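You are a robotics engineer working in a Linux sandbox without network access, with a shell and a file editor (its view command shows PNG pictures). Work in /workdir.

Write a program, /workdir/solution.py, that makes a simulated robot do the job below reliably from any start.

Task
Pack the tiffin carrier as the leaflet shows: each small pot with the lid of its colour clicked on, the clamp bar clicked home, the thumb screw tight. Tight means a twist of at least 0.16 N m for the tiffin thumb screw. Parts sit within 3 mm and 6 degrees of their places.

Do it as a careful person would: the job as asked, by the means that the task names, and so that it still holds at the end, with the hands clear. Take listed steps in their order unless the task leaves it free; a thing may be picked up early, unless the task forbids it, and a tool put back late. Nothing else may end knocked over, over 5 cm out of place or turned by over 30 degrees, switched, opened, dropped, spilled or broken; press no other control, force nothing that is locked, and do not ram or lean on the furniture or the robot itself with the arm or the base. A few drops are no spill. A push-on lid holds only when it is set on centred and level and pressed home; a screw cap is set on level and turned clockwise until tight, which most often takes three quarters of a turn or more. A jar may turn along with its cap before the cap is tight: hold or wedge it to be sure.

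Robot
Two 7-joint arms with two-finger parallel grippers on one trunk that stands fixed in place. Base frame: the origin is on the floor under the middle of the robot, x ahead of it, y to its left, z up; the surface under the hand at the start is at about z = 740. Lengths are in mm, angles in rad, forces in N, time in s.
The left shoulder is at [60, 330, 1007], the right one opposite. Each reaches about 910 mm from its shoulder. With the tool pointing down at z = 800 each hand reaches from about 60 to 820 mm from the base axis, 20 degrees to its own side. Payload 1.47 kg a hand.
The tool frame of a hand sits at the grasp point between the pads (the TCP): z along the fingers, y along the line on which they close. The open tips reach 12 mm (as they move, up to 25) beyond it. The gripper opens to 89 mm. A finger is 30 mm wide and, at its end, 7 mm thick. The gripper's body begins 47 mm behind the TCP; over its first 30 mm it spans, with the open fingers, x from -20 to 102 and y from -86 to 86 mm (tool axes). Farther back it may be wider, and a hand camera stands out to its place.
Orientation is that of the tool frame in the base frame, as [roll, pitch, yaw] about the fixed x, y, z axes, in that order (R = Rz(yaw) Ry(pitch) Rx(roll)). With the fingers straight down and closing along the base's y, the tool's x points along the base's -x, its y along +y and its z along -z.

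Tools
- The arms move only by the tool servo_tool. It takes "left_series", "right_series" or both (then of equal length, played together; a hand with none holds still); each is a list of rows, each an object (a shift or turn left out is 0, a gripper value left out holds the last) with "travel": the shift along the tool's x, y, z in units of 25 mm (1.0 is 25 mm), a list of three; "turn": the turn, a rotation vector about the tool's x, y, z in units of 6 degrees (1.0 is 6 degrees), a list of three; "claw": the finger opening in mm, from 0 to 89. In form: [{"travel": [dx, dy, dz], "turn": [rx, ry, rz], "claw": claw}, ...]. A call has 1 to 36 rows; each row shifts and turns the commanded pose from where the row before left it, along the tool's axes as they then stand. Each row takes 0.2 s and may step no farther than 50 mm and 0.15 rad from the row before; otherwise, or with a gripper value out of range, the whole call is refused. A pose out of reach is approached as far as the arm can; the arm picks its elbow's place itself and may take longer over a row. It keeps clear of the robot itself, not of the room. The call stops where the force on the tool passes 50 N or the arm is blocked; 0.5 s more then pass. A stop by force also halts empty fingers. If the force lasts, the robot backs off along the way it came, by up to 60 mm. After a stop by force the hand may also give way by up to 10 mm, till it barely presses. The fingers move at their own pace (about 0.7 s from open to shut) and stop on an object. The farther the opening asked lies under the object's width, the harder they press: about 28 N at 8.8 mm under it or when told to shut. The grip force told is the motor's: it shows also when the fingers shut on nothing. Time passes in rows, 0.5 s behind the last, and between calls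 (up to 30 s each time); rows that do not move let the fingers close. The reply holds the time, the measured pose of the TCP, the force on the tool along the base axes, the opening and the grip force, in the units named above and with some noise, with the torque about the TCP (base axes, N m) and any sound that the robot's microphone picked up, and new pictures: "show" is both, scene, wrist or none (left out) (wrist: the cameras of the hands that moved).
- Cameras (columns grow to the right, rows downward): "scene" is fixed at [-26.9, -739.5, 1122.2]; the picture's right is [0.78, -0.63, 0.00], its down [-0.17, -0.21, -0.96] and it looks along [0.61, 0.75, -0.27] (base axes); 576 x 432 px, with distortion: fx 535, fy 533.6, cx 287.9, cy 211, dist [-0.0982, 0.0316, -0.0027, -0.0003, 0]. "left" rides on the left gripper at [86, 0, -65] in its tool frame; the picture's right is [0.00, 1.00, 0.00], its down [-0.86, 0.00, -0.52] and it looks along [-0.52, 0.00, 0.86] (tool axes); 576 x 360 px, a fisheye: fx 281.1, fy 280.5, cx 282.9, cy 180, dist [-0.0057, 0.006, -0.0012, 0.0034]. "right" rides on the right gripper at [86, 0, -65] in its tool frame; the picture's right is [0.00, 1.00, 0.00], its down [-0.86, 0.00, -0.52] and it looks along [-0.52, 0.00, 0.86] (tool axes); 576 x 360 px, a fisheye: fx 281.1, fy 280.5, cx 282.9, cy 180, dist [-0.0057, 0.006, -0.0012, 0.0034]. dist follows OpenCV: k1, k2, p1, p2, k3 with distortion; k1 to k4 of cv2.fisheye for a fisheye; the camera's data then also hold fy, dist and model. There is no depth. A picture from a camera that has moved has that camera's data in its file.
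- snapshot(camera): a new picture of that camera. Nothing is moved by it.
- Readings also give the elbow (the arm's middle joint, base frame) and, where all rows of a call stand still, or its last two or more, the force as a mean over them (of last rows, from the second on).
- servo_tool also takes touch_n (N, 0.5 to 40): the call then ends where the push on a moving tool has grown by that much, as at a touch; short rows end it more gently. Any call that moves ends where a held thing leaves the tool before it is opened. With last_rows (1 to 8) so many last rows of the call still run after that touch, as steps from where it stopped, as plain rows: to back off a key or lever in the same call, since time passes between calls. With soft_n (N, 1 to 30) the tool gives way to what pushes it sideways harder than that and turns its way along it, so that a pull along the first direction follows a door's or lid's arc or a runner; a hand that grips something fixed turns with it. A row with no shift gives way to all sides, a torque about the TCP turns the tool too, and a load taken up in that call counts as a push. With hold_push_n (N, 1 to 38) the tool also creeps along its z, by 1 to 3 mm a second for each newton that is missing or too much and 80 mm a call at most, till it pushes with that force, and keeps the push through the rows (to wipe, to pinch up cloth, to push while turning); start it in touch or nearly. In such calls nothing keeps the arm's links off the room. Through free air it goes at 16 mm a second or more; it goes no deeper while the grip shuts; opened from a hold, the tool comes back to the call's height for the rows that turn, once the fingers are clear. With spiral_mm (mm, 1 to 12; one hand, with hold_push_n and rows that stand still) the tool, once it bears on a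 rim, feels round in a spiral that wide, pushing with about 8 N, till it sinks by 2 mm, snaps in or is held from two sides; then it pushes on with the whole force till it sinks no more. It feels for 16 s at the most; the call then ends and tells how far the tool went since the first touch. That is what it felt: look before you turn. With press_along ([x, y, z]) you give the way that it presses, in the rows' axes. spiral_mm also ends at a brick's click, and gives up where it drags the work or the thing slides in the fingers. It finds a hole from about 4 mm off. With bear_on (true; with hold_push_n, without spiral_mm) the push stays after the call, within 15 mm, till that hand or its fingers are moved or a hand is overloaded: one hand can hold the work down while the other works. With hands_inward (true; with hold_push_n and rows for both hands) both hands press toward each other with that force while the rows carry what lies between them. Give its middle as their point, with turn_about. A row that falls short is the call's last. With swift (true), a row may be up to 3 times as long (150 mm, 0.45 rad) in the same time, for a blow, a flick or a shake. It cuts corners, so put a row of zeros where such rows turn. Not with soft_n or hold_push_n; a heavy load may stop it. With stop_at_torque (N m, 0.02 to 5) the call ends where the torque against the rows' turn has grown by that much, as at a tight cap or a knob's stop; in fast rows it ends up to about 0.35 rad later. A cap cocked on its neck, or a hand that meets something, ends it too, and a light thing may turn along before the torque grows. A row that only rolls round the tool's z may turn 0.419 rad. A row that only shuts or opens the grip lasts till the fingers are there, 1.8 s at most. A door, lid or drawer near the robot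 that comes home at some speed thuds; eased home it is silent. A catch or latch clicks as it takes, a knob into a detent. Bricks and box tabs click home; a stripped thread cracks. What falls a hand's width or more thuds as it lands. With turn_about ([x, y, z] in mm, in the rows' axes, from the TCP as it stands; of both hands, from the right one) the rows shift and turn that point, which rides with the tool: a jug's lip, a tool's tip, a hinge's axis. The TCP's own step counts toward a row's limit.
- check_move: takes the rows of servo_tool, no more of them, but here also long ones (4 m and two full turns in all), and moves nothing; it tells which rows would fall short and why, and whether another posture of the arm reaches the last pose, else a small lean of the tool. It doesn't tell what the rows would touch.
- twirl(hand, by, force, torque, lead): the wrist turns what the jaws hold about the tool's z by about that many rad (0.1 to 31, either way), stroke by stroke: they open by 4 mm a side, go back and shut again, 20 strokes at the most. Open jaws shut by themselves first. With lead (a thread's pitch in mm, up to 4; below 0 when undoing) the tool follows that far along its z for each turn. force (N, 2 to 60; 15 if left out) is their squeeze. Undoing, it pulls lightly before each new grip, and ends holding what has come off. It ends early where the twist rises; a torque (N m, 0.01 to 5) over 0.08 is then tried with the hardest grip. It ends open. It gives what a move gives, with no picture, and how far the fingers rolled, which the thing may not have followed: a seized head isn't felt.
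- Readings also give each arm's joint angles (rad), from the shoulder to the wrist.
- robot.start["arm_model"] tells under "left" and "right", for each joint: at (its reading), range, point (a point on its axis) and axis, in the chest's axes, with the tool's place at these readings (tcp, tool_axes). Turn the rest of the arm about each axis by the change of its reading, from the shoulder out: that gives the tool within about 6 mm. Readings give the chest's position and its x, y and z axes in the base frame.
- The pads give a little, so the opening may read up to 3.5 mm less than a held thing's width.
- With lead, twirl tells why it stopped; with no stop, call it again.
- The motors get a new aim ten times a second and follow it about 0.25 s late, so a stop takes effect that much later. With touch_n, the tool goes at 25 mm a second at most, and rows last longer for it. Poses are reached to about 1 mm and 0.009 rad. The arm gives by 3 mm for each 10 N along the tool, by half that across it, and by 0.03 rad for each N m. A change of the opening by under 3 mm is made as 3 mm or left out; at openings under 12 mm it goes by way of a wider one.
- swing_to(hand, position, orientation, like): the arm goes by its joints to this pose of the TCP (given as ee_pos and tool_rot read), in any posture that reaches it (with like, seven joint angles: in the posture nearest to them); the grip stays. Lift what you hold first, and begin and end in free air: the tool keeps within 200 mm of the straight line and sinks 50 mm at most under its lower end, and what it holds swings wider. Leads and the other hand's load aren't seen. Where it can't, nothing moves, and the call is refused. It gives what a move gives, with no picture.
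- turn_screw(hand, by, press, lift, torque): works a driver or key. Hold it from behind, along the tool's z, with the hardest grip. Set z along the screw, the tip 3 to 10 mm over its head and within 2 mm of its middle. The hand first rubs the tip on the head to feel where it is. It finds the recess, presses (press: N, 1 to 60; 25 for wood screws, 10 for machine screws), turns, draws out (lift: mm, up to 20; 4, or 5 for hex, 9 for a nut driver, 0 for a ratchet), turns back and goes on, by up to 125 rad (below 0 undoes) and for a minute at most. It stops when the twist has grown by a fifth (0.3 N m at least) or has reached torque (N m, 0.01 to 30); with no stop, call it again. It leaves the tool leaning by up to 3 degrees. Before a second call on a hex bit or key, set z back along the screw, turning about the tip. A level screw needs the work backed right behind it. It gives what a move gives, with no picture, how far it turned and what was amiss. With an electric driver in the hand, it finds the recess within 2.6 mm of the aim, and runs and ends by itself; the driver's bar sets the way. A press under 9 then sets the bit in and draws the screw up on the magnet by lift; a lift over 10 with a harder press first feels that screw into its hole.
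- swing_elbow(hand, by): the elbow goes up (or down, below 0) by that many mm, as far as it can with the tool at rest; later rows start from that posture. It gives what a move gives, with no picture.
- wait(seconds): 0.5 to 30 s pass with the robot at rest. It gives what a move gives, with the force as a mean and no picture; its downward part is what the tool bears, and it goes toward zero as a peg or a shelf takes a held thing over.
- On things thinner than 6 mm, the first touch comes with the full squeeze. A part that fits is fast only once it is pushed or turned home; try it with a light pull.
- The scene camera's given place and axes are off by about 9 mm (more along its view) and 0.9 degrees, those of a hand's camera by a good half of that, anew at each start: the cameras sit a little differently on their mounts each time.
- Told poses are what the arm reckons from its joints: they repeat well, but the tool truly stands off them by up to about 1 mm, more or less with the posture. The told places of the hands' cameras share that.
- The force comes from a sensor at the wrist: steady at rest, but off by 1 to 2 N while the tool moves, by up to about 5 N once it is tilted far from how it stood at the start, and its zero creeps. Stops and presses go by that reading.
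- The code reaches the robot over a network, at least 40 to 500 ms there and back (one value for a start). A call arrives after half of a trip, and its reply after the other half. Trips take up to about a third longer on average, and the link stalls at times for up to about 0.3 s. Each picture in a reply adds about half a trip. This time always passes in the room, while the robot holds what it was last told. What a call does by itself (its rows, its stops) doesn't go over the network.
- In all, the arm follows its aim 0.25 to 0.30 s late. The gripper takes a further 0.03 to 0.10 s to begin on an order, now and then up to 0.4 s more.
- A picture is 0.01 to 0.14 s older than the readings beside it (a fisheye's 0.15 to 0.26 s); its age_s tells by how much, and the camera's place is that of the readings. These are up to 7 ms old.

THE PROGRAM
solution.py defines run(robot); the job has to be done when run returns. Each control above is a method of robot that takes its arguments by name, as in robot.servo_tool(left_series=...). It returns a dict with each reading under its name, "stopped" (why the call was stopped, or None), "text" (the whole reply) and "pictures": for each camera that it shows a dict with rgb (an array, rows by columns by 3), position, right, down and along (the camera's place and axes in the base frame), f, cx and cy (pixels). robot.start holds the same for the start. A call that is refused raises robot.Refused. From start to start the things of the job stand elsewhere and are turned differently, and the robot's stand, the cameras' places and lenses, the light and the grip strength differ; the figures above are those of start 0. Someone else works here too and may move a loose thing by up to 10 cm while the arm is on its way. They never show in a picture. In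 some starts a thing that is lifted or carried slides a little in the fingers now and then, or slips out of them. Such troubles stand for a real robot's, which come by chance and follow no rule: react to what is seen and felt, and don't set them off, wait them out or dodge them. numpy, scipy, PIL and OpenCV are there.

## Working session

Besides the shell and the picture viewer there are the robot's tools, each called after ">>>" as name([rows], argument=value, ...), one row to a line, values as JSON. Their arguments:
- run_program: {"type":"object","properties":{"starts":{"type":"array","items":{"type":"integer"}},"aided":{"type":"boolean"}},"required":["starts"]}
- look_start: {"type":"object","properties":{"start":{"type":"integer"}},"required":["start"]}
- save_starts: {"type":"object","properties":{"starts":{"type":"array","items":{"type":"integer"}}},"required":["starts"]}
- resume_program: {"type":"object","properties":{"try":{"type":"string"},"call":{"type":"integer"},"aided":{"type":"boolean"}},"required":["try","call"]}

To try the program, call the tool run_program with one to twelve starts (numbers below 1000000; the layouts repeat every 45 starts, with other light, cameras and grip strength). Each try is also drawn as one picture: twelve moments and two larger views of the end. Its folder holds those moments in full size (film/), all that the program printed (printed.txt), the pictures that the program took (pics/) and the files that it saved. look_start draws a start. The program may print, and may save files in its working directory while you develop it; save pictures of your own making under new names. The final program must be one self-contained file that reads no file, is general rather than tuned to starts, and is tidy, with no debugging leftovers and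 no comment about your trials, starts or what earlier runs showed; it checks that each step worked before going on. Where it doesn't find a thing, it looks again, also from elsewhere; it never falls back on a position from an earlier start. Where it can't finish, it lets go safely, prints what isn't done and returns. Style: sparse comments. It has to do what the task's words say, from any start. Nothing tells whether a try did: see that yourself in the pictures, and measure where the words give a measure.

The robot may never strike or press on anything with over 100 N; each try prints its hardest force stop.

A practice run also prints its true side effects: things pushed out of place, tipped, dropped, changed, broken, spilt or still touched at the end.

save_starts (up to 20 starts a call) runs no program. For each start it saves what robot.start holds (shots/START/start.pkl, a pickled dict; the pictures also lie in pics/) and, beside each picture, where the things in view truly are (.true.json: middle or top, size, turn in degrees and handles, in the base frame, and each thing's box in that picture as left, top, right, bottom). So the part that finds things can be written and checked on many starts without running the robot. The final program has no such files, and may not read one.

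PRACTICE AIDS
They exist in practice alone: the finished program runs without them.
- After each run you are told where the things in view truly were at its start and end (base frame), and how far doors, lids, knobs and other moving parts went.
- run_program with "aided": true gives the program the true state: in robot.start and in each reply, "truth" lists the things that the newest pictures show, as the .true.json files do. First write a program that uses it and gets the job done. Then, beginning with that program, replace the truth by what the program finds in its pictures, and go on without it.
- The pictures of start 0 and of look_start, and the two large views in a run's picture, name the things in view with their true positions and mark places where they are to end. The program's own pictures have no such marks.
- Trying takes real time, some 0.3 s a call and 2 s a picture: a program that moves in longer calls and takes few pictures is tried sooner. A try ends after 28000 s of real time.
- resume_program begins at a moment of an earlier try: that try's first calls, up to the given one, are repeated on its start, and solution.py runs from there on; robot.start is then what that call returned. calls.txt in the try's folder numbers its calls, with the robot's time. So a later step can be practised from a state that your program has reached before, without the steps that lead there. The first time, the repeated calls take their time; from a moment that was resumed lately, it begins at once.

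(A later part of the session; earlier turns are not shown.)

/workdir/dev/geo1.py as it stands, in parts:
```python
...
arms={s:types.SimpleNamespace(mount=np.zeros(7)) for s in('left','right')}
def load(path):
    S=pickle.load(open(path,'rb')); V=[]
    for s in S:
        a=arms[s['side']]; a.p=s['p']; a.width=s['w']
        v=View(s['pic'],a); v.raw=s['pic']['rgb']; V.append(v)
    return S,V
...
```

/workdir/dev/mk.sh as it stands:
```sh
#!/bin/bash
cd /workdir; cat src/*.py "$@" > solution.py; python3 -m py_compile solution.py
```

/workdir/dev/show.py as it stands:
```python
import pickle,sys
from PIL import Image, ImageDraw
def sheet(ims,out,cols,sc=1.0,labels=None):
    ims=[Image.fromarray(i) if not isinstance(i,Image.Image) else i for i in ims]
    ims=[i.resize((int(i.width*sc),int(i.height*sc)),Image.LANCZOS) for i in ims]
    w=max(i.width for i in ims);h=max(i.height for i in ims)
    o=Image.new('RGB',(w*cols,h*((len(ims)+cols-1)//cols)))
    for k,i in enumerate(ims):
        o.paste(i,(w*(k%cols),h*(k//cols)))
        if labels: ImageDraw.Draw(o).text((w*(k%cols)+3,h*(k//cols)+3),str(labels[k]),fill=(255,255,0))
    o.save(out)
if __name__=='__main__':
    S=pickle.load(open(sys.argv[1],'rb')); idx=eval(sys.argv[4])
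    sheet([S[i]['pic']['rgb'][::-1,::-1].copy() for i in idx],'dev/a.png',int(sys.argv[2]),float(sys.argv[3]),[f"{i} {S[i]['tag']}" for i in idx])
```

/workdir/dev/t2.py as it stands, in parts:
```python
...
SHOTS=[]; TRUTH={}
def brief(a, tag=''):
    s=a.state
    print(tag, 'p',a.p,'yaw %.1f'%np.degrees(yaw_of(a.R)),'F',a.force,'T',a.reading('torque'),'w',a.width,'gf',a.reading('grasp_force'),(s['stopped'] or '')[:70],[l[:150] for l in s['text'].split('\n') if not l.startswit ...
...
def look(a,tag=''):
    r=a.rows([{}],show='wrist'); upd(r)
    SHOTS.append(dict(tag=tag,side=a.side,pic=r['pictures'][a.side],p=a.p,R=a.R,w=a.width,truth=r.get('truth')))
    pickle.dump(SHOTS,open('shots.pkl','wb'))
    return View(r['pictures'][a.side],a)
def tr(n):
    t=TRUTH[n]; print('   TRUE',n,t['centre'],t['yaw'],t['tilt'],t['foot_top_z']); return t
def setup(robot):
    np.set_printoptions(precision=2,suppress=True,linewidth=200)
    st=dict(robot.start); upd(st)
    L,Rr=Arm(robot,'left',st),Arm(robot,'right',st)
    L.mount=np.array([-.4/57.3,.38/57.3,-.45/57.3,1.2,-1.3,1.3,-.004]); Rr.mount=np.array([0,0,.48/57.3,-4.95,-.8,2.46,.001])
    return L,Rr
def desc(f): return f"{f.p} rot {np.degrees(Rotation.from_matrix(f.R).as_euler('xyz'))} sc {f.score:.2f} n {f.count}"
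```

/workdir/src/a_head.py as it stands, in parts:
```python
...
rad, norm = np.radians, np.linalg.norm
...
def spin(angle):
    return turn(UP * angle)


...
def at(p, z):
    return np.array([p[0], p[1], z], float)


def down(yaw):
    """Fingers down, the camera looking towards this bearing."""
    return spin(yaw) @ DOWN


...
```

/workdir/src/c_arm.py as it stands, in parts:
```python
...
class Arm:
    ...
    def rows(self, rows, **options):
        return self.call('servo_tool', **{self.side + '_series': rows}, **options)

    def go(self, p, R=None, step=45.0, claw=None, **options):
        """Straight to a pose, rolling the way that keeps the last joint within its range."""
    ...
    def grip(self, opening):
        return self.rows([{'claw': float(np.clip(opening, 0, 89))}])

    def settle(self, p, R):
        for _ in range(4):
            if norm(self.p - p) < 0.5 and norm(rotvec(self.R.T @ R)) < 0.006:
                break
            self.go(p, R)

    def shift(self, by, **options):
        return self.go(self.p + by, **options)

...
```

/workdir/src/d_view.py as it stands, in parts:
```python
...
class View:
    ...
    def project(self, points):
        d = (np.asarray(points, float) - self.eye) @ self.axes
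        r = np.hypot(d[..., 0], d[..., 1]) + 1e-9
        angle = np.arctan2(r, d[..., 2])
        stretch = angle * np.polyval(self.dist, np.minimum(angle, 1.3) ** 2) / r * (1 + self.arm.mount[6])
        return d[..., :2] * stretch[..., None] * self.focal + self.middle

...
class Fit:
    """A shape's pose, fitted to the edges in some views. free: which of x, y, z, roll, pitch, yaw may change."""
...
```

View /workdir/dev/a.png

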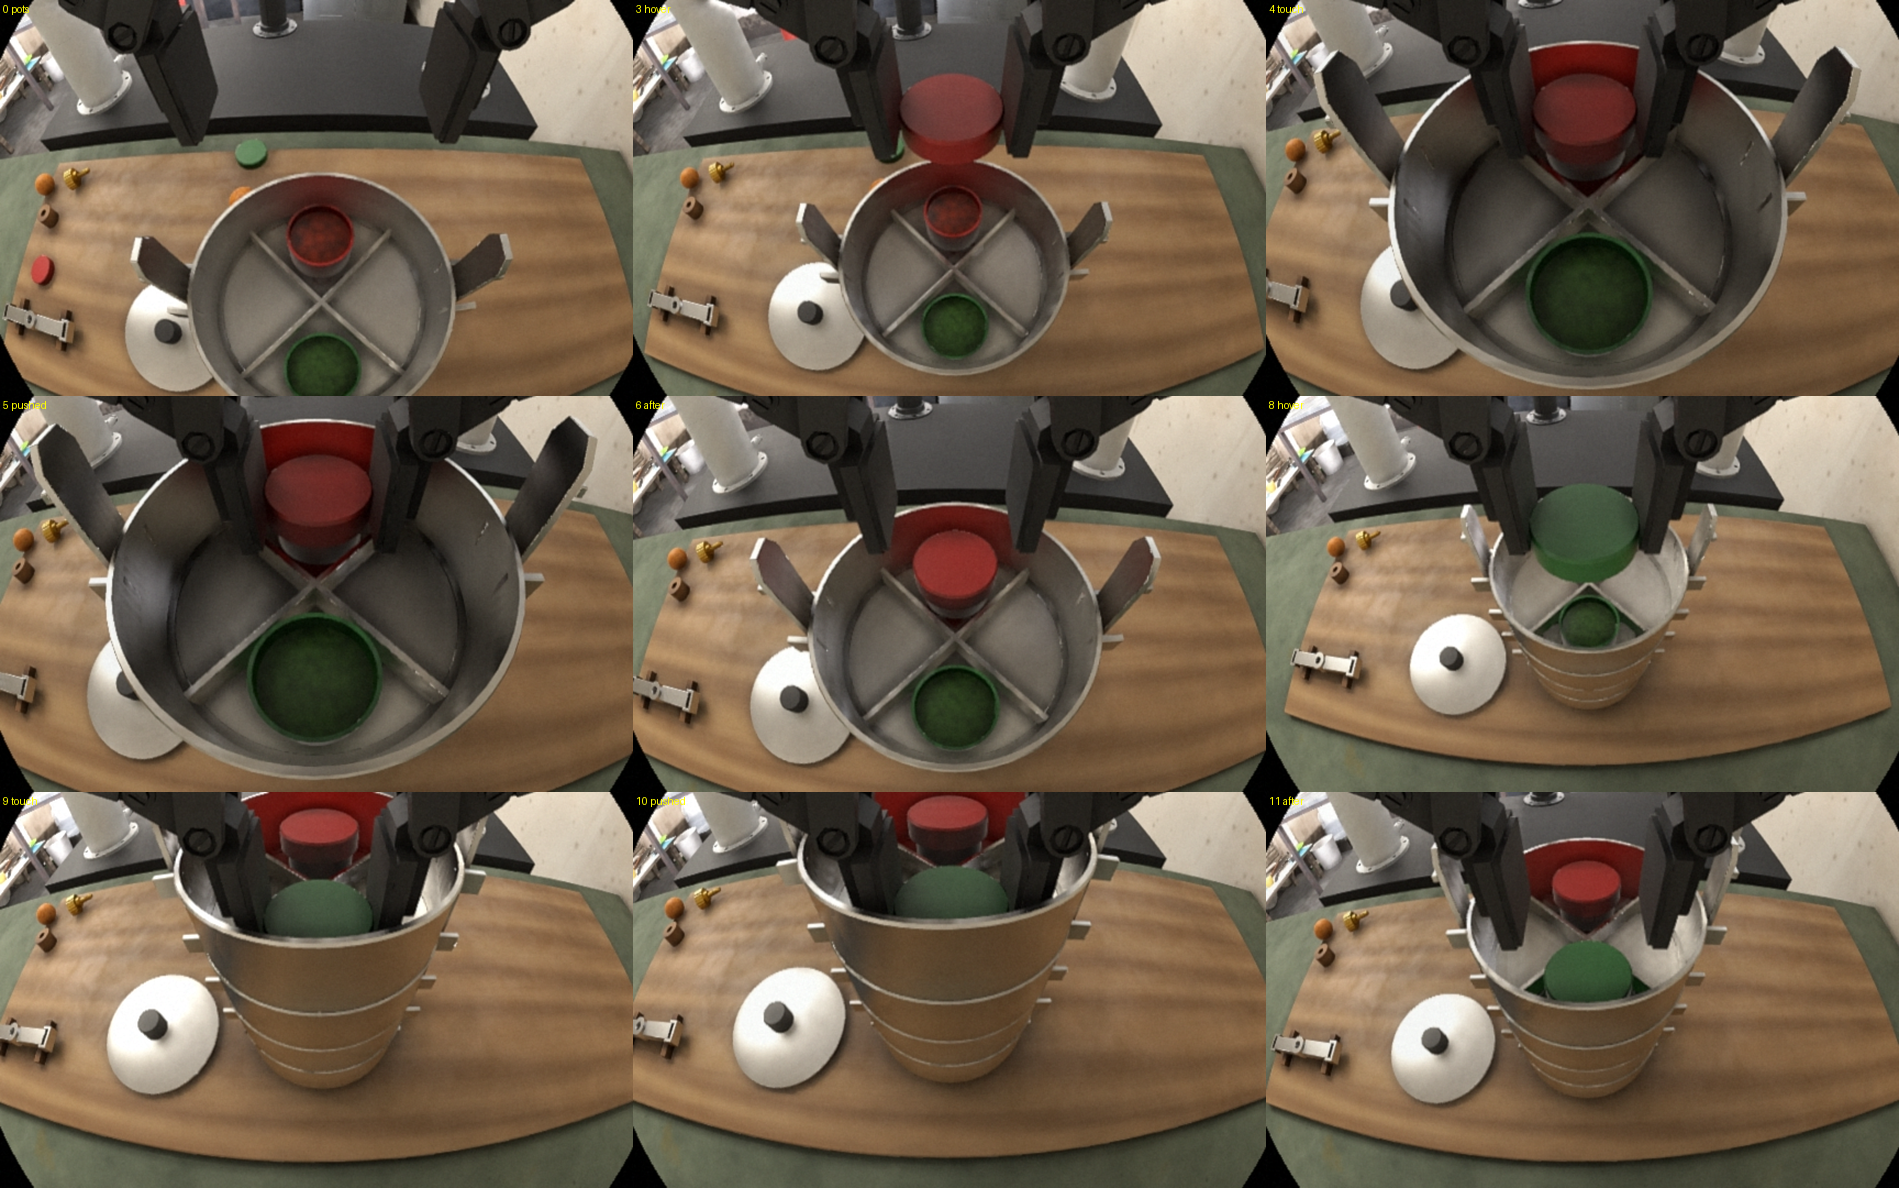

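```bash
cd /workdir; tail -60 runs/009_start1/calls.txt | tr '\n' ';'; cat > dev/t6.py <<'E'
def run(robot):
    L,a=setup(robot)
    R=down(rad(180))
    T=np.array([419.5,90.5,0])
    def lift_test():
        a.go(at(T+[5,0,0],985),R,claw=45); a.go(at(T+[5,0,0],926),R,step=3,touch_n=4); a.grip(33)
        a.shift([0,0,8],step=2); brief(a,'lifted'); look(a,'lift'); tr('pickle pot'); tr('pickle pot lid')
        a.shift([0,0,-12],step=.7,touch_n=2); brief(a,'back'); a.grip(44); a.go(at(a.p,985),step=15)
    lift_test()
    a.go(at(T,960),R,claw=0); a.grip(0)
    a.go(at(T,925),R,step=1,touch_n=2); brief(a,'touch')
    for n in (8,12,16,20,25,30,36):
        r=a.rows([{}]*6,hold_push_n=n); brief(a,f'push {n}')
        if n==8: print(r.keys()); print(r['text'])
        if 'click' in r['text']: print(r['text']); break
    a.go(at(T,985),R)
    lift_test()
E
dev/mk.sh dev/t2.py dev/t6.py
```

```text
145 251.0 s servo_tool;146 251.9 s servo_tool;147 252.9 s servo_tool;148 253.8 s servo_tool;149 254.8 s servo_tool;150 256.4 s servo_tool;151 257.2 s servo_tool;152 258.9 s servo_tool;153 260.4 s servo_tool;154 261.2 s servo_tool;155 262.3 s servo_tool;156 264.0 s servo_tool;157 265.8 s servo_tool;158 267.8 s servo_tool;159 270.7 s servo_tool;160 271.5 s servo_tool;161 272.6 s servo_tool;162 273.5 s servo_tool;163 275.5 s servo_tool;164 276.4 s servo_tool;165 277.2 s servo_tool;166 281.5 s servo_tool;167 282.4 s servo_tool;168 284.3 s servo_tool;169 286.1 s servo_tool;170 287.9 s servo_tool;171 289.8 s servo_tool;172 290.6 s servo_tool;173 292.6 s servo_tool;174 294.3 s servo_tool;175 295.1 s servo_tool;176 296.2 s servo_tool;177 298.0 s servo_tool;178 299.7 s servo_tool;179 300.5 s servo_tool;180 301.7 s servo_tool;181 303.4 s servo_tool;182 304.2 s servo_tool;183 305.1 s servo_tool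;184 306.7 s servo_tool;185 308.7 s servo_tool;186 311.0 s servo_tool;187 311.9 s servo_tool;188 313.0 s servo_tool;189 313.9 s servo_tool;190 314.7 s servo_tool;191 315.6 s servo_tool;192 316.5 s servo_tool;193 318.5 s servo_tool;194 323.3 s servo_tool;195 324.1 s servo_tool;196 326.0 s servo_tool;197 327.9 s servo_tool;198 329.7 s servo_tool;199 331.5 s servo_tool;200 332.4 s servo_tool;201 334.3 s servo_tool;202 336.0 s servo_tool;203 336.8 s servo_tool;204 337.9 s servo_tool;
```

>>> resume_program(try="runs/009_start1", call=204, aided=true)

```text
start 1: the program ran to its end; ended at 393 s after 27 calls; force stops 0; side effects: none; picture: runs/010_start1/film.png
truly, at the start (base frame, mm): rice tin middle [543.0, 249.0, 774.0], turned 177.0 degrees; dal tin middle [512.0, 433.0, 774.0], turned -154.0 degrees; egg curry tin middle [310.0, 513.0, 774.0], turned -103.0 degrees; divided tin middle [320.0, 265.0, 774.0], turned -90.0 degrees; chutney pot middle [267.0, 128.0, 764.0], turned 131.0 degrees; laddoo middle [288.0, -330.0, 768.0], turned 47.0 degrees; pickle pot middle [329.0, -164.0, 764.0], turned -161.0 degrees; laddoo middle [321.0, 9.0, 768.0], turned 168.0 degrees; tiffin lid middle [463.0, -56.0, 765.0], turned 86.0 degrees; chutney pot lid middle [247.0, 6.0, 758.0], turned 12.0 degrees; pickle pot lid middle [417.0, -276.0, 758.0], turned -28.0 degrees; tiffin clamp bar middle [485.0, -255.0, 770.0], turned -90.0 degrees; tiffin thumb screw middle [273.0, -255.0, 767.0], turned 116.0 degrees; tiffin frame middle [450.0, 90.0, 856.0], turned -90.0 degrees; tiffin parts board middle [400.0, 90.0, 757.0], turned -90.0 degrees; tiffin leaflet middle [737.0, 22.0, 873.0], turned -89.0 degrees
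truly, at the end (base frame, mm): rice tin middle [452.0, 92.0, 780.0], turned 90.0 degrees; dal tin middle [452.0, 91.0, 820.0], turned 90.0 degrees; egg curry tin middle [452.0, 92.0, 860.0], turned 90.0 degrees; divided tin middle [451.0, 92.0, 900.0], turned -90.0 degrees; chutney pot middle [486.0, 92.0, 895.0], turned 131.0 degrees; laddoo middle [288.0, -330.0, 768.0], turned 47.0 degrees; pickle pot middle [419.0, 91.0, 895.0], turned -162.0 degrees; laddoo middle [321.0, 9.0, 768.0], turned 168.0 degrees; tiffin lid middle [463.0, -56.0, 765.0], turned 86.0 degrees; chutney pot lid middle [486.0, 92.0, 905.0], turned 14.0 degrees; pickle pot lid middle [419.0, 91.0, 904.0], turned -25.0 degrees; tiffin clamp bar middle [485.0, -255.0, 770.0], turned -90.0 degrees; tiffin thumb screw middle [275.0, -254.0, 767.0], turned 26.0 degrees; tiffin frame middle [451.0, 91.0, 856.0], turned -90.0 degrees; tiffin parts board middle [400.0, 90.0, 757.0], turned -90.0 degrees; tiffin leaflet middle [737.0, 22.0, 873.0], turned -89.0 degrees
.6] T [0.04 0.07 0.  ] w 0.0 gf 22.3 stopped in row 27 (right hand): the force on the tool changed by as mu []
push 8 p [420.6  91.1 934.6] yaw -180.0 F [-0.1 -0.9  8.2] T [0.01 0.13 0.  ] w 0.0 gf 22.0  []
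dict_keys(['stopped', 'text', 'clock', 'left_ee_pos', 'left_tool_rot', 'left_ft_force', 'left_mean force', 'left_torque', 'left_width', 'left_grasp_force', 'left_joint angles', 'left_elbow', 'right_ee_pos', 'right_tool_rot', 'right_ft_force', 'right_mean force', 'right_torque', 'right_width', 'right_grasp_force', 'right_joint angles', 'right_elbow', "right joints allow a turn about the tool's z of", 'chest position', 'chest axes', 'truth', 'pictures'])
clock: 363.5
left_ee_pos: [329.7, 400.1, 1049.5]
left_tool_rot: [3.136, 0.0, 0.0]
left_ft_force: [-1.0, 0.5, -0.5]
left_mean force: [-1.11, 0.4, -0.65]
left_torque: [-0.07, -0.15, -0.01]
left_width: 88.8
left_grasp_force: 0.0
left_joint angles: [0.073, -0.716, -0.232, 2.396, -0.148, 1.452, -0.086]
left_elbow: [-92.9, 353.0, 1261.8]
right_ee_pos: [420.6, 91.1, 934.6]
right_tool_rot: [-3.138, -0.005, 0.0]
right_ft_force: [-0.1, -0.9, 8.2]
right_mean force: [-0.12, -0.89, 6.78]
right_torque: [0.01, 0.13, 0.0]
right_width: 0.0
right_grasp_force: 22.0
right_joint angles: [0.517, 0.325, 0.396, 1.747, -0.141, 1.091, 0.96]
right_elbow: [170.7, -242.9, 1269.0]
right joints allow a turn about the tool's z of: [2.094, -4.538]
chest position: [-0.1, -0.1, 1007.0]
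chest axes: [[1.0, 0.0, 0.0001], [0.0, 1.0, 0.0], [-0.0001, 0.0, 1.0]]
push 12 p [420.7  91.8 934.6] yaw -180.0 F [-0.3 -0.9 11.1] T [0.01 0.14 0.  ] w 0.0 gf 22.2  []
push 16 p [421.4  92.3 933.3] yaw -180.0 F [-1.6 -2.4 15.4] T [-0.03  0.17  0.  ] w 0.0 gf 22.4  ['heard: snap']
push 20 p [421.6  92.9 933.3] yaw -180.0 F [-1.7 -2.1 19.1] T [-0.03  0.18  0.  ] w 0.0 gf 21.2  []
push 25 p [422.   93.6 933.2] yaw -180.1 F [-1.1 -2.3 24.1] T [-0.05  0.19  0.  ] w 0.0 gf 22.0  []
push 30 p [422.5  94.5 933.3] yaw -180.1 F [-1.8 -3.2 29.4] T [-0.03  0.24  0.  ] w 0.0 gf 21.8  []
push 36 p [422.5  95.  933.1] yaw -180.1 F [-3.6 -4.8 35.4] T [-0.07  0.29 -0.01] w 0.0 gf 21.8  []
lifted p [425.1  91.7 933.7] yaw -180.5 F [ 0.2 -0.5 -0.5] T [0.06 0.02 0.  ] w 39.2 gf 16.7  []
   TRUE pickle pot [419.0, 91.0, 903.0] -162.0 0 [891.0, 915.0]
   TRUE pickle pot lid [419.0, 91.0, 912.0] -25.0 0 [907.0, 918.0]
back p [424.7  91.4 924.8] yaw -180.5 F [ 0.7 -0.3  0.3] T [0.05 0.08 0.  ] w 39.2 gf 16.7 stopped in row 16 (right hand): the force on the tool changed by as mu []
```

```bash
cd /workdir; head -12 runs/010_start1/printed.txt; cat > dev/geo4.py <<'E'
exec(open('dev/geo1.py').read())
for s,m in pickle.load(open('dev/mount1.pkl','rb')).items(): arms[s].mount=m
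S,V=load('runs/009_start1/shots.pkl')
ims=[]
for i in (3,2):
    v=V[i]; k=9; print(v.width)
    Y,Z=np.meshgrid(np.arange(-70,0,1/k),np.arange(-50,35,1/k))
    P=v.p+np.stack([0*Y+15,Y,Z],-1)@v.R.T
    uv=v.project(P).astype(np.float32)
    im=cv2.remap((255*(v.raw/255.)**.5).astype(np.uint8),uv[...,0],uv[...,1],cv2.INTER_CUBIC)
    for y in range(-70,0,5):
        for z in range(-50,35,5): cv2.circle(im,((y+70)*k,(z+50)*k),2 if y%10==0 and z%10==0 else 1,(0,255,255),-1)
    ims.append(im)
im=np.array(__import__('PIL.Image').Image.open('start0/pics/000_scene.png').convert('RGB'))[0:110,60:280]
ims.append(cv2.resize((255*(im/255.)**.5).astype(np.uint8),None,fx=3,fy=3,interpolation=cv2.INTER_CUBIC))
sheet(ims,'dev/a.png',3)
E
python3 dev/geo4.py
```

```text
lifted p [424.4  90.5 933.6] yaw -180.1 F [ 0.4 -0.6 -0.5] T [ 0.08  0.07 -0.01] w 39.2 gf 16.9  []
   TRUE pickle pot [420.0, 90.0, 895.0] -161.0 0 [883.0, 907.0]
   TRUE pickle pot lid [420.0, 90.0, 913.0] -25.0 0 [907.0, 919.0]
back p [424.7  90.6 925.5] yaw -180.1 F [ 0.5 -0.3  0. ] T [ 0.03  0.07 -0.01] w 39.2 gf 16.0 stopped in row 14 (right hand): the force on the tool changed by as mu []
touch p [420.4  90.7 935.1] yaw -180.1 F [ 0.5 -0.2  0.6] T [0.04 0.07 0.  ] w 0.0 gf 22.3 stopped in row 27 (right hand): the force on the tool changed by as mu []
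push 8 p [420.6  91.1 934.6] yaw -180.0 F [-0.1 -0.9  8.2] T [0.01 0.13 0.  ] w 0.0 gf 22.0  []
dict_keys(['stopped', 'text', 'clock', 'left_ee_pos', 'left_tool_rot', 'left_ft_force', 'left_mean force', 'left_torque', 'left_width', 'left_grasp_force', 'left_joint angles', 'left_elbow', 'right_ee_pos', 'right_tool_rot', 'right_ft_force', 'right_mean force', 'right_torque', 'right_width', 'right_grasp_force', 'right_joint angles', 'right_elbow', "right joints allow a turn about the tool's z of", 'chest position', 'chest axes', 'truth', 'pictures'])
clock: 363.5
left_ee_pos: [329.7, 400.1, 1049.5]
left_tool_rot: [3.136, 0.0, 0.0]
left_ft_force: [-1.0, 0.5, -0.5]
left_mean force: [-1.11, 0.4, -0.65]
39.7
59.7
```

View /workdir/dev/a.png

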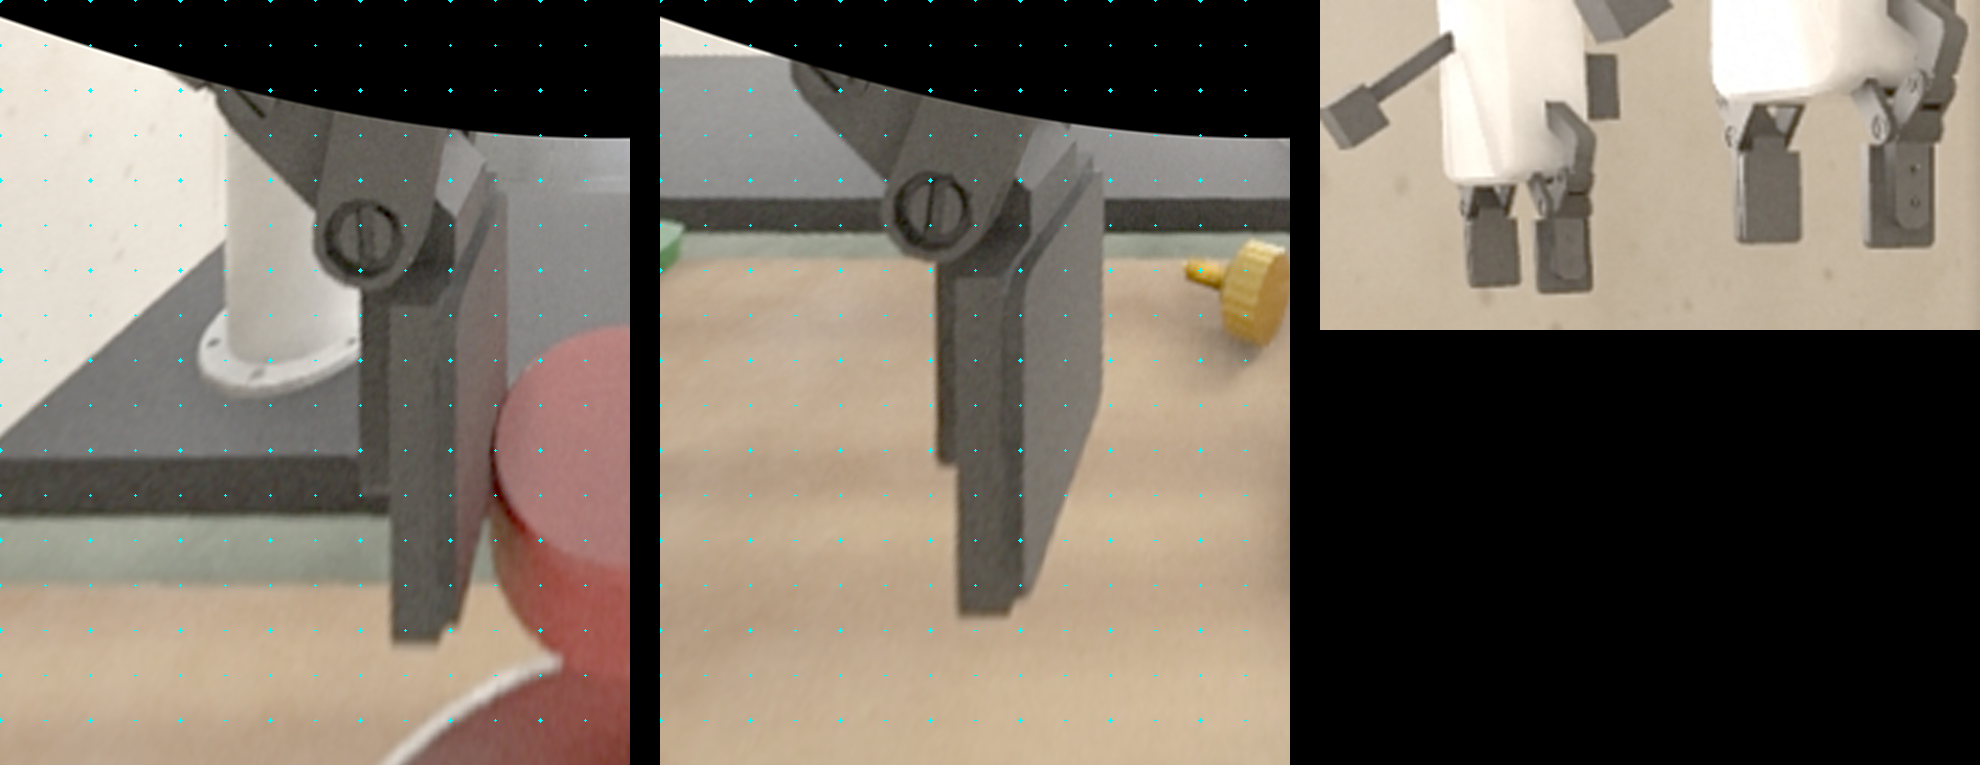

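```bash
cd /workdir; tail -1 runs/010_start1/calls.txt; cat > dev/t7.py <<'E'
def run(robot):
    L,a=setup(robot)
    R=down(rad(180))
    T=np.array([485.3,91.5,0])
    a.go(at(T,985),R,claw=0); a.go(at(T,945),R);a.settle(at(T,945),R)
    a.go(at(T,925),R,step=1,touch_n=2); brief(a,'touch')
    a.go(at(T,915),R,step=1,touch_n=18); brief(a,'press')
    a.go(at(T,1000),R,claw=80)
    F=np.array([451,91.5,752.])
    a.go(at(F+[-35,0,0],990),R); v=look(a,'tin')
    f=Fit([v],tin_shape,at(F,878),spin(rad(90)),'xyc'); print('tin',desc(f)); F=f.p; tr('divided tin')
    a.go(at(a.p,1010))
    for c,s in (([288,-330,752],-1),([321,9,752],1)):
        c=np.array(c,float)
        R=down(rad(90 if s<0 else -90))
        R=down(rad(-90 if s>0 else 90))
        if s<0: R=down(rad(-90))
        a.go(at(c,1010),R,claw=56); a.go(at(c,850),R)
        v=look(a,'pre'); print([t for t in SHOTS[-1]['truth'] if t['name']=='laddoo'])
        f=Fit([v],laddoo_shape,c,None,'xy'); print(desc(f))
        g=f.p+np.array([0,1.3*s,0])
        a.go(at(g,810),R); a.go(at(g,752+12.5+24.6),R,step=5,touch_n=4); a.settle(at(g,752+12.5+24.6),R); brief(a,'down')
        for w in ((37,33.5,40,32.5,40,31.5) if s<0 else (28,)):
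            a.grip(w); brief(a,f'grip {w}'); a.rows([{}]*2); brief(a,f'grip {w}')
        hp=a.R.T@(f.p-a.p)
        a.go(at(a.p,1010),step=35); brief(a,'up')
        T=F+[0,33*s,0]
        a.go(at(T,975)-R@hp,R,step=35)
        v=look(a,'hover'); f=Fit([v],laddoo_shape,a.p+a.R@hp,None,'xyz'); print('hover',desc(f),a.p+a.R@hp); print([t for t in SHOTS[-1]['truth'] if t['name']=='laddoo'])
        T=F+[0,34.3*s,0]; dz=hp[2]
        a.go(at(T,960),R,step=10,touch_n=4); a.settle(at(T,960),R)
        a.go(at(T,886+dz),R,step=3,touch_n=3); brief(a,'low'); a.settle(at(T,886+dz),R)
        a.go(at(T,874+dz),R,step=.7,touch_n=2); brief(a,'seat'); print('bottom',(a.p+a.R@hp))
        v=look(a,'seat')
        a.grip(37); brief(a,'open')
        a.go(at(a.p,985),step=15); v=look(a,'after'); print([(t['name'],t['centre'],t['tilt']) for t in SHOTS[-1]['truth']])
        a.go(at(a.p,1010))
E
dev/mk.sh dev/t2.py dev/t7.py
```

```text
231 392.6 s servo_tool
```

>>> resume_program(try="runs/010_start1", call=231, aided=true)

```text
start 1: the program ran to its end; ended at 484 s after 66 calls; force stops 0; side effects: none; picture: runs/011_start1/film.png
truly, at the start (base frame, mm): rice tin middle [543.0, 249.0, 774.0], turned 177.0 degrees; dal tin middle [512.0, 433.0, 774.0], turned -154.0 degrees; egg curry tin middle [310.0, 513.0, 774.0], turned -103.0 degrees; divided tin middle [320.0, 265.0, 774.0], turned -90.0 degrees; chutney pot middle [267.0, 128.0, 764.0], turned 131.0 degrees; laddoo middle [288.0, -330.0, 768.0], turned 47.0 degrees; pickle pot middle [329.0, -164.0, 764.0], turned -161.0 degrees; laddoo middle [321.0, 9.0, 768.0], turned 168.0 degrees; tiffin lid middle [463.0, -56.0, 765.0], turned 86.0 degrees; chutney pot lid middle [247.0,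 6.0, 758.0], turned 12.0 degrees; pickle pot lid middle [417.0, -276.0, 758.0], turned -28.0 degrees; tiffin clamp bar middle [485.0, -255.0, 770.0], turned -90.0 degrees; tiffin thumb screw middle [273.0, -255.0, 767.0], turned 116.0 degrees; tiffin frame middle [450.0, 90.0, 856.0], turned -90.0 degrees; tiffin parts board middle [400.0, 90.0, 757.0], turned -90.0 degrees; tiffin leaflet middle [737.0, 22.0, 873.0], turned -89.0 degrees
truly, at the end (base frame, mm): rice tin middle [452.0, 92.0, 780.0], turned 90.0 degrees; dal tin middle [452.0, 91.0, 820.0], turned 90.0 degrees; egg curry tin middle [452.0, 92.0, 860.0], turned 90.0 degrees; divided tin middle [452.0, 92.0, 900.0], turned -91.0 degrees; chutney pot middle [486.0, 93.0, 895.0], turned 131.0 degrees; laddoo middle [451.0, 59.0, 899.0], turned 45.0 degrees; pickle pot middle [419.0, 91.0, 895.0], turned -163.0 degrees; laddoo middle [452.0, 127.0, 899.0], turned 168.0 degrees; tiffin lid middle [463.0, -56.0, 765.0], turned 86.0 degrees; chutney pot lid middle [486.0, 93.0, 905.0], turned 14.0 degrees; pickle pot lid middle [419.0, 91.0, 904.0], turned -26.0 degrees; tiffin clamp bar middle [485.0, -255.0, 770.0], turned -90.0 degrees; tiffin thumb screw middle [275.0, -254.0, 767.0], turned 26.0 degrees; tiffin frame middle [451.0, 91.0, 856.0], turned -90.0 degrees; tiffin parts board middle [400.0, 90.0, 757.0], turned -90.0 degrees; tiffin leaflet middle [737.0, 22.0, 873.0], turned -89.0 degrees
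], 0), ('tiffin lid', [463.0, -56.0, 765.0], 0), ('chutney pot lid', [486.0, 91.0, 905.0], 0), ('pickle pot lid', [419.0, 90.0, 904.0], 0), ('tiffin clamp bar', [485.0, -255.0, 770.0], 0), ('tiffin thumb screw', [275.0, -254.0, 767.0], 90), ('tiffin frame', [451.0, 91.0, 856.0], 0), ('tiffin parts board', [400.0, 90.0, 757.0], 0), ('tiffin leaflet', [737.0, 22.0, 873.0], 0)]
[{'name': 'laddoo', 'centre': [451.0, 57.0, 899.0], 'size': [34.0, 34.0, 32.0], 'yaw': 45.0, 'tilt': 0, 'foot_top_z': [883.0, 915.0]}, {'name': 'laddoo', 'centre': [321.0, 9.0, 768.0], 'size': [34.0, 34.0, 32.0], 'yaw': 168.0, 'tilt': 0, 'foot_top_z': [752.0, 784.0]}]
[321.22   8.89 752.  ] rot [0. 0. 0.] sc 1.00 n 70
down p [321.3   9.8 788.8] yaw -90.2 F [ 0.5 -0.4 -0.5] T [0.06 0.08 0.  ] w 55.9 gf 0.0  []
grip 28 p [321.4   9.9 789.1] yaw -90.2 F [ 0.4 -0.9  0. ] T [0.08 0.09 0.  ] w 32.1 gf 9.0  []
grip 28 p [321.4   9.9 789.1] yaw -90.2 F [ 0.5 -0.9  0.2] T [0.08 0.1  0.  ] w 31.6 gf 8.4  []
up p [ 320.     8.5 1010.2] yaw -90.2 F [ 0.4 -0.4 -1.2] T [0.07 0.07 0.  ] w 31.6 gf 8.7  []
hover [452.01 125.16 975.87] rot [0. 0. 0.] sc 0.76 n 42 [451.88 124.95 975.19]
[{'name': 'laddoo', 'centre': [451.0, 57.0, 899.0], 'size': [34.0, 34.0, 32.0], 'yaw': 45.0, 'tilt': 0, 'foot_top_z': [883.0, 915.0]}, {'name': 'laddoo', 'centre': [452.0, 125.0, 991.0], 'size': [34.0, 34.0, 32.0], 'yaw': 169.0, 'tilt': 1, 'foot_top_z': [975.0, 1008.0]}]
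low p [451.5 125.8 923.7] yaw -90.1 F [ 0.6 -0.6 -0.7] T [0.08 0.09 0.  ] w 31.6 gf 8.6  []
seat p [451.5 125.7 920.1] yaw -90.1 F [ 0.6 -0.7 -0.1] T [0.06 0.1  0.01] w 31.6 gf 8.6 stopped in row 9 (right hand): the force on the tool changed by as muc []
bottom [451.47 124.88 883.  ]
open p [451.7 125.3 920. ] yaw -90.1 F [ 0.6 -0.6 -0.7] T [0.08 0.1  0.  ] w 37.3 gf 0.0  []
[('rice tin', [452.0, 92.0, 780.0], 0), ('dal tin', [452.0, 91.0, 820.0], 0), ('egg curry tin', [452.0, 92.0, 860.0], 0), ('divided tin', [452.0, 92.0, 900.0], 0), ('chutney pot', [486.0, 93.0, 895.0], 0), ('laddoo', [451.0, 59.0, 899.0], 0), ('pickle pot', [419.0, 91.0, 895.0], 0), ('laddoo', [452.0, 127.0, 899.0], 0), ('tiffin lid', [463.0, -56.0, 765.0], 0), ('chutney pot lid', [486.0, 93.0, 905.0], 0), ('pickle pot lid', [419.0, 91.0, 904.0], 0), ('tiffin clamp bar', [485.0, -255.0, 770.0], 0), ('tiffin thumb screw', [275.0, -254.0, 767.0], 90), ('tiffin frame', [451.0, 91.0, 856.0], 0), ('tiffin parts board', [400.0, 90.0, 757.0], 0), ('tiffin leaflet', [737.0, 22.0, 873.0], 0)]
```

```bash
cd /workdir; head -32 runs/011_start1/printed.txt | cut -c1-260; python3 dev/show.py runs/011_start1/shots.pkl 3 1.1 "[0,1,2,3,4,5,6,7,8]"
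```

```text
touch p [485.8  92.  935.2] yaw -179.8 F [ 0.1 -0.5  0.4] T [ 0.05  0.02 -0.01] w 0.0 gf 21.5 stopped in row 13 (right hand): the force on the tool changed by as mu []
press p [486.1  92.8 935.4] yaw -179.8 F [ 0.2 -0.5  1.8] T [0.09 0.07 0.  ] w 0.0 gf 21.8 stopped in row 16 (right hand): the force on the tool changed by as mu []
tin [451.52  91.14 878.  ] rot [ 0.    0.   88.79] sc 0.68 n 180
   TRUE divided tin [452.0, 91.0, 900.0] -90.0 0 [878.0, 923.0]
[{'name': 'laddoo', 'centre': [288.0, -330.0, 768.0], 'size': [34.0, 34.0, 32.0], 'yaw': 47.0, 'tilt': 0, 'foot_top_z': [752.0, 784.0]}, {'name': 'laddoo', 'centre': [321.0, 9.0, 768.0], 'size': [34.0, 34.0, 32.0], 'yaw': 168.0, 'tilt': 0, 'foot_top_z': [752.0
[ 288.57 -330.33  752.  ] rot [0. 0. 0.] sc 1.00 n 70
down p [ 289.4 -331.4  789.8] yaw -89.9 F [ 0.5 -0.5 -0.5] T [0.07 0.07 0.  ] w 55.6 gf 0.1  []
grip 37 p [ 289.1 -331.4  789.7] yaw -90.1 F [ 0.2 -0.6 -0.6] T [ 0.08  0.04 -0.01] w 36.7 gf 0.0  []
grip 37 p [ 289.1 -331.4  789.6] yaw -90.1 F [ 0.3 -0.6 -0.5] T [0.09 0.04 0.  ] w 36.7 gf 0.1  []
grip 33.5 p [ 289.1 -331.4  789.6] yaw -90.1 F [ 0.2 -0.6 -0.5] T [0.08 0.04 0.  ] w 33.5 gf 0.1  []
grip 33.5 p [ 289.1 -331.4  789.6] yaw -90.1 F [ 0.2 -0.6 -0.6] T [0.08 0.04 0.  ] w 33.5 gf 0.2  []
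grip 40 p [ 289.1 -331.4  789.6] yaw -90.1 F [ 0.2 -0.6 -0.5] T [0.09 0.03 0.  ] w 39.7 gf 0.1  []
grip 40 p [ 289.1 -331.4  789.6] yaw -90.1 F [ 0.3 -0.6 -0.5] T [0.09 0.05 0.  ] w 39.7 gf 0.1  []
grip 32.5 p [ 289.1 -331.4  789.7] yaw -90.1 F [ 0.2 -0.7 -0.6] T [0.09 0.03 0.  ] w 32.7 gf 0.4  []
grip 32.5 p [ 289.1 -331.4  789.7] yaw -90.1 F [ 0.3 -0.7 -0.6] T [0.09 0.04 0.  ] w 32.7 gf 0.2  []
grip 40 p [ 289.1 -331.4  789.6] yaw -90.1 F [ 0.3 -0.6 -0.6] T [0.09 0.04 0.  ] w 40.0 gf 0.1  []
grip 40 p [ 289.1 -331.4  789.6] yaw -90.1 F [ 0.3 -0.5 -0.5] T [0.08 0.05 0.  ] w 40.0 gf 0.1  []
grip 31.5 p [ 289.1 -331.4  789.6] yaw -90.1 F [ 0.4 -0.6 -0.4] T [0.1  0.06 0.  ] w 41.3 gf 0.2 stopped in row 1 (right hand): the held thing left the tool; the comma []
grip 31.5 p [ 289.1 -331.4  789.6] yaw -90.1 F [ 0.3 -0.7 -0.5] T [0.09 0.05 0.  ] w 32.1 gf 2.4  []
up p [ 288.2 -331.1 1010.5] yaw -90.1 F [ 0.4 -0.6 -0.9] T [ 0.09  0.06 -0.01] w 32.1 gf 2.7  []
hover [453.01  58.11 974.14] rot [0. 0. 0.] sc 0.92 n 42 [452.37  58.27 973.7 ]
[{'name': 'laddoo', 'centre': [453.0, 59.0, 990.0], 'size': [34.0, 34.0, 32.0], 'yaw': 46.0, 'tilt': 0, 'foot_top_z': [974.0, 1006.0]}, {'name': 'laddoo', 'centre': [321.0, 9.0, 768.0], 'size': [34.0, 34.0, 32.0], 'yaw': 168.0, 'tilt': 0, 'foot_top_z': [752.0,
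low p [451.3  57.  923. ] yaw -89.6 F [ 0.4 -0.5 -0.8] T [ 0.06  0.07 -0.01] w 32.1 gf 2.2  []
seat p [451.6  57.  920.7] yaw -90.1 F [ 0.4 -0.7  0. ] T [0.09 0.1  0.01] w 32.1 gf 2.5 stopped in row 7 (right hand): the force on the tool changed by as muc []
bottom [450.92  58.   883.1 ]
open p [451.6  57.2 920.7] yaw -90.1 F [ 1.1 -0.2 -0.6] T [0.09 0.1  0.01] w 36.7 gf 0.0  []
[('rice tin', [452.0, 92.0, 780.0], 0), ('dal tin', [452.0, 91.0, 820.0], 0), ('egg curry tin', [451.0, 91.0, 860.0], 0), ('divided tin', [451.0, 90.0, 900.0], 0), ('chutney pot', [486.0, 91.0, 895.0], 0), ('laddoo', [451.0, 57.0, 899.0], 0), ('pickle pot', [4
[{'name': 'laddoo', 'centre': [451.0, 57.0, 899.0], 'size': [34.0, 34.0, 32.0], 'yaw': 45.0, 'tilt': 0, 'foot_top_z': [883.0, 915.0]}, {'name': 'laddoo', 'centre': [321.0, 9.0, 768.0], 'size': [34.0, 34.0, 32.0], 'yaw': 168.0, 'tilt': 0, 'foot_top_z': [752.0, 
[321.22   8.89 752.  ] rot [0. 0. 0.] sc 1.00 n 70
down p [321.3   9.8 788.8] yaw -90.2 F [ 0.5 -0.4 -0.5] T [0.06 0.08 0.  ] w 55.9 gf 0.0  []
grip 28 p [321.4   9.9 789.1] yaw -90.2 F [ 0.4 -0.9  0. ] T [0.08 0.09 0.  ] w 32.1 gf 9.0  []
grip 28 p [321.4   9.9 789.1] yaw -90.2 F [ 0.5 -0.9  0.2] T [0.08 0.1  0.  ] w 31.6 gf 8.4  []
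```

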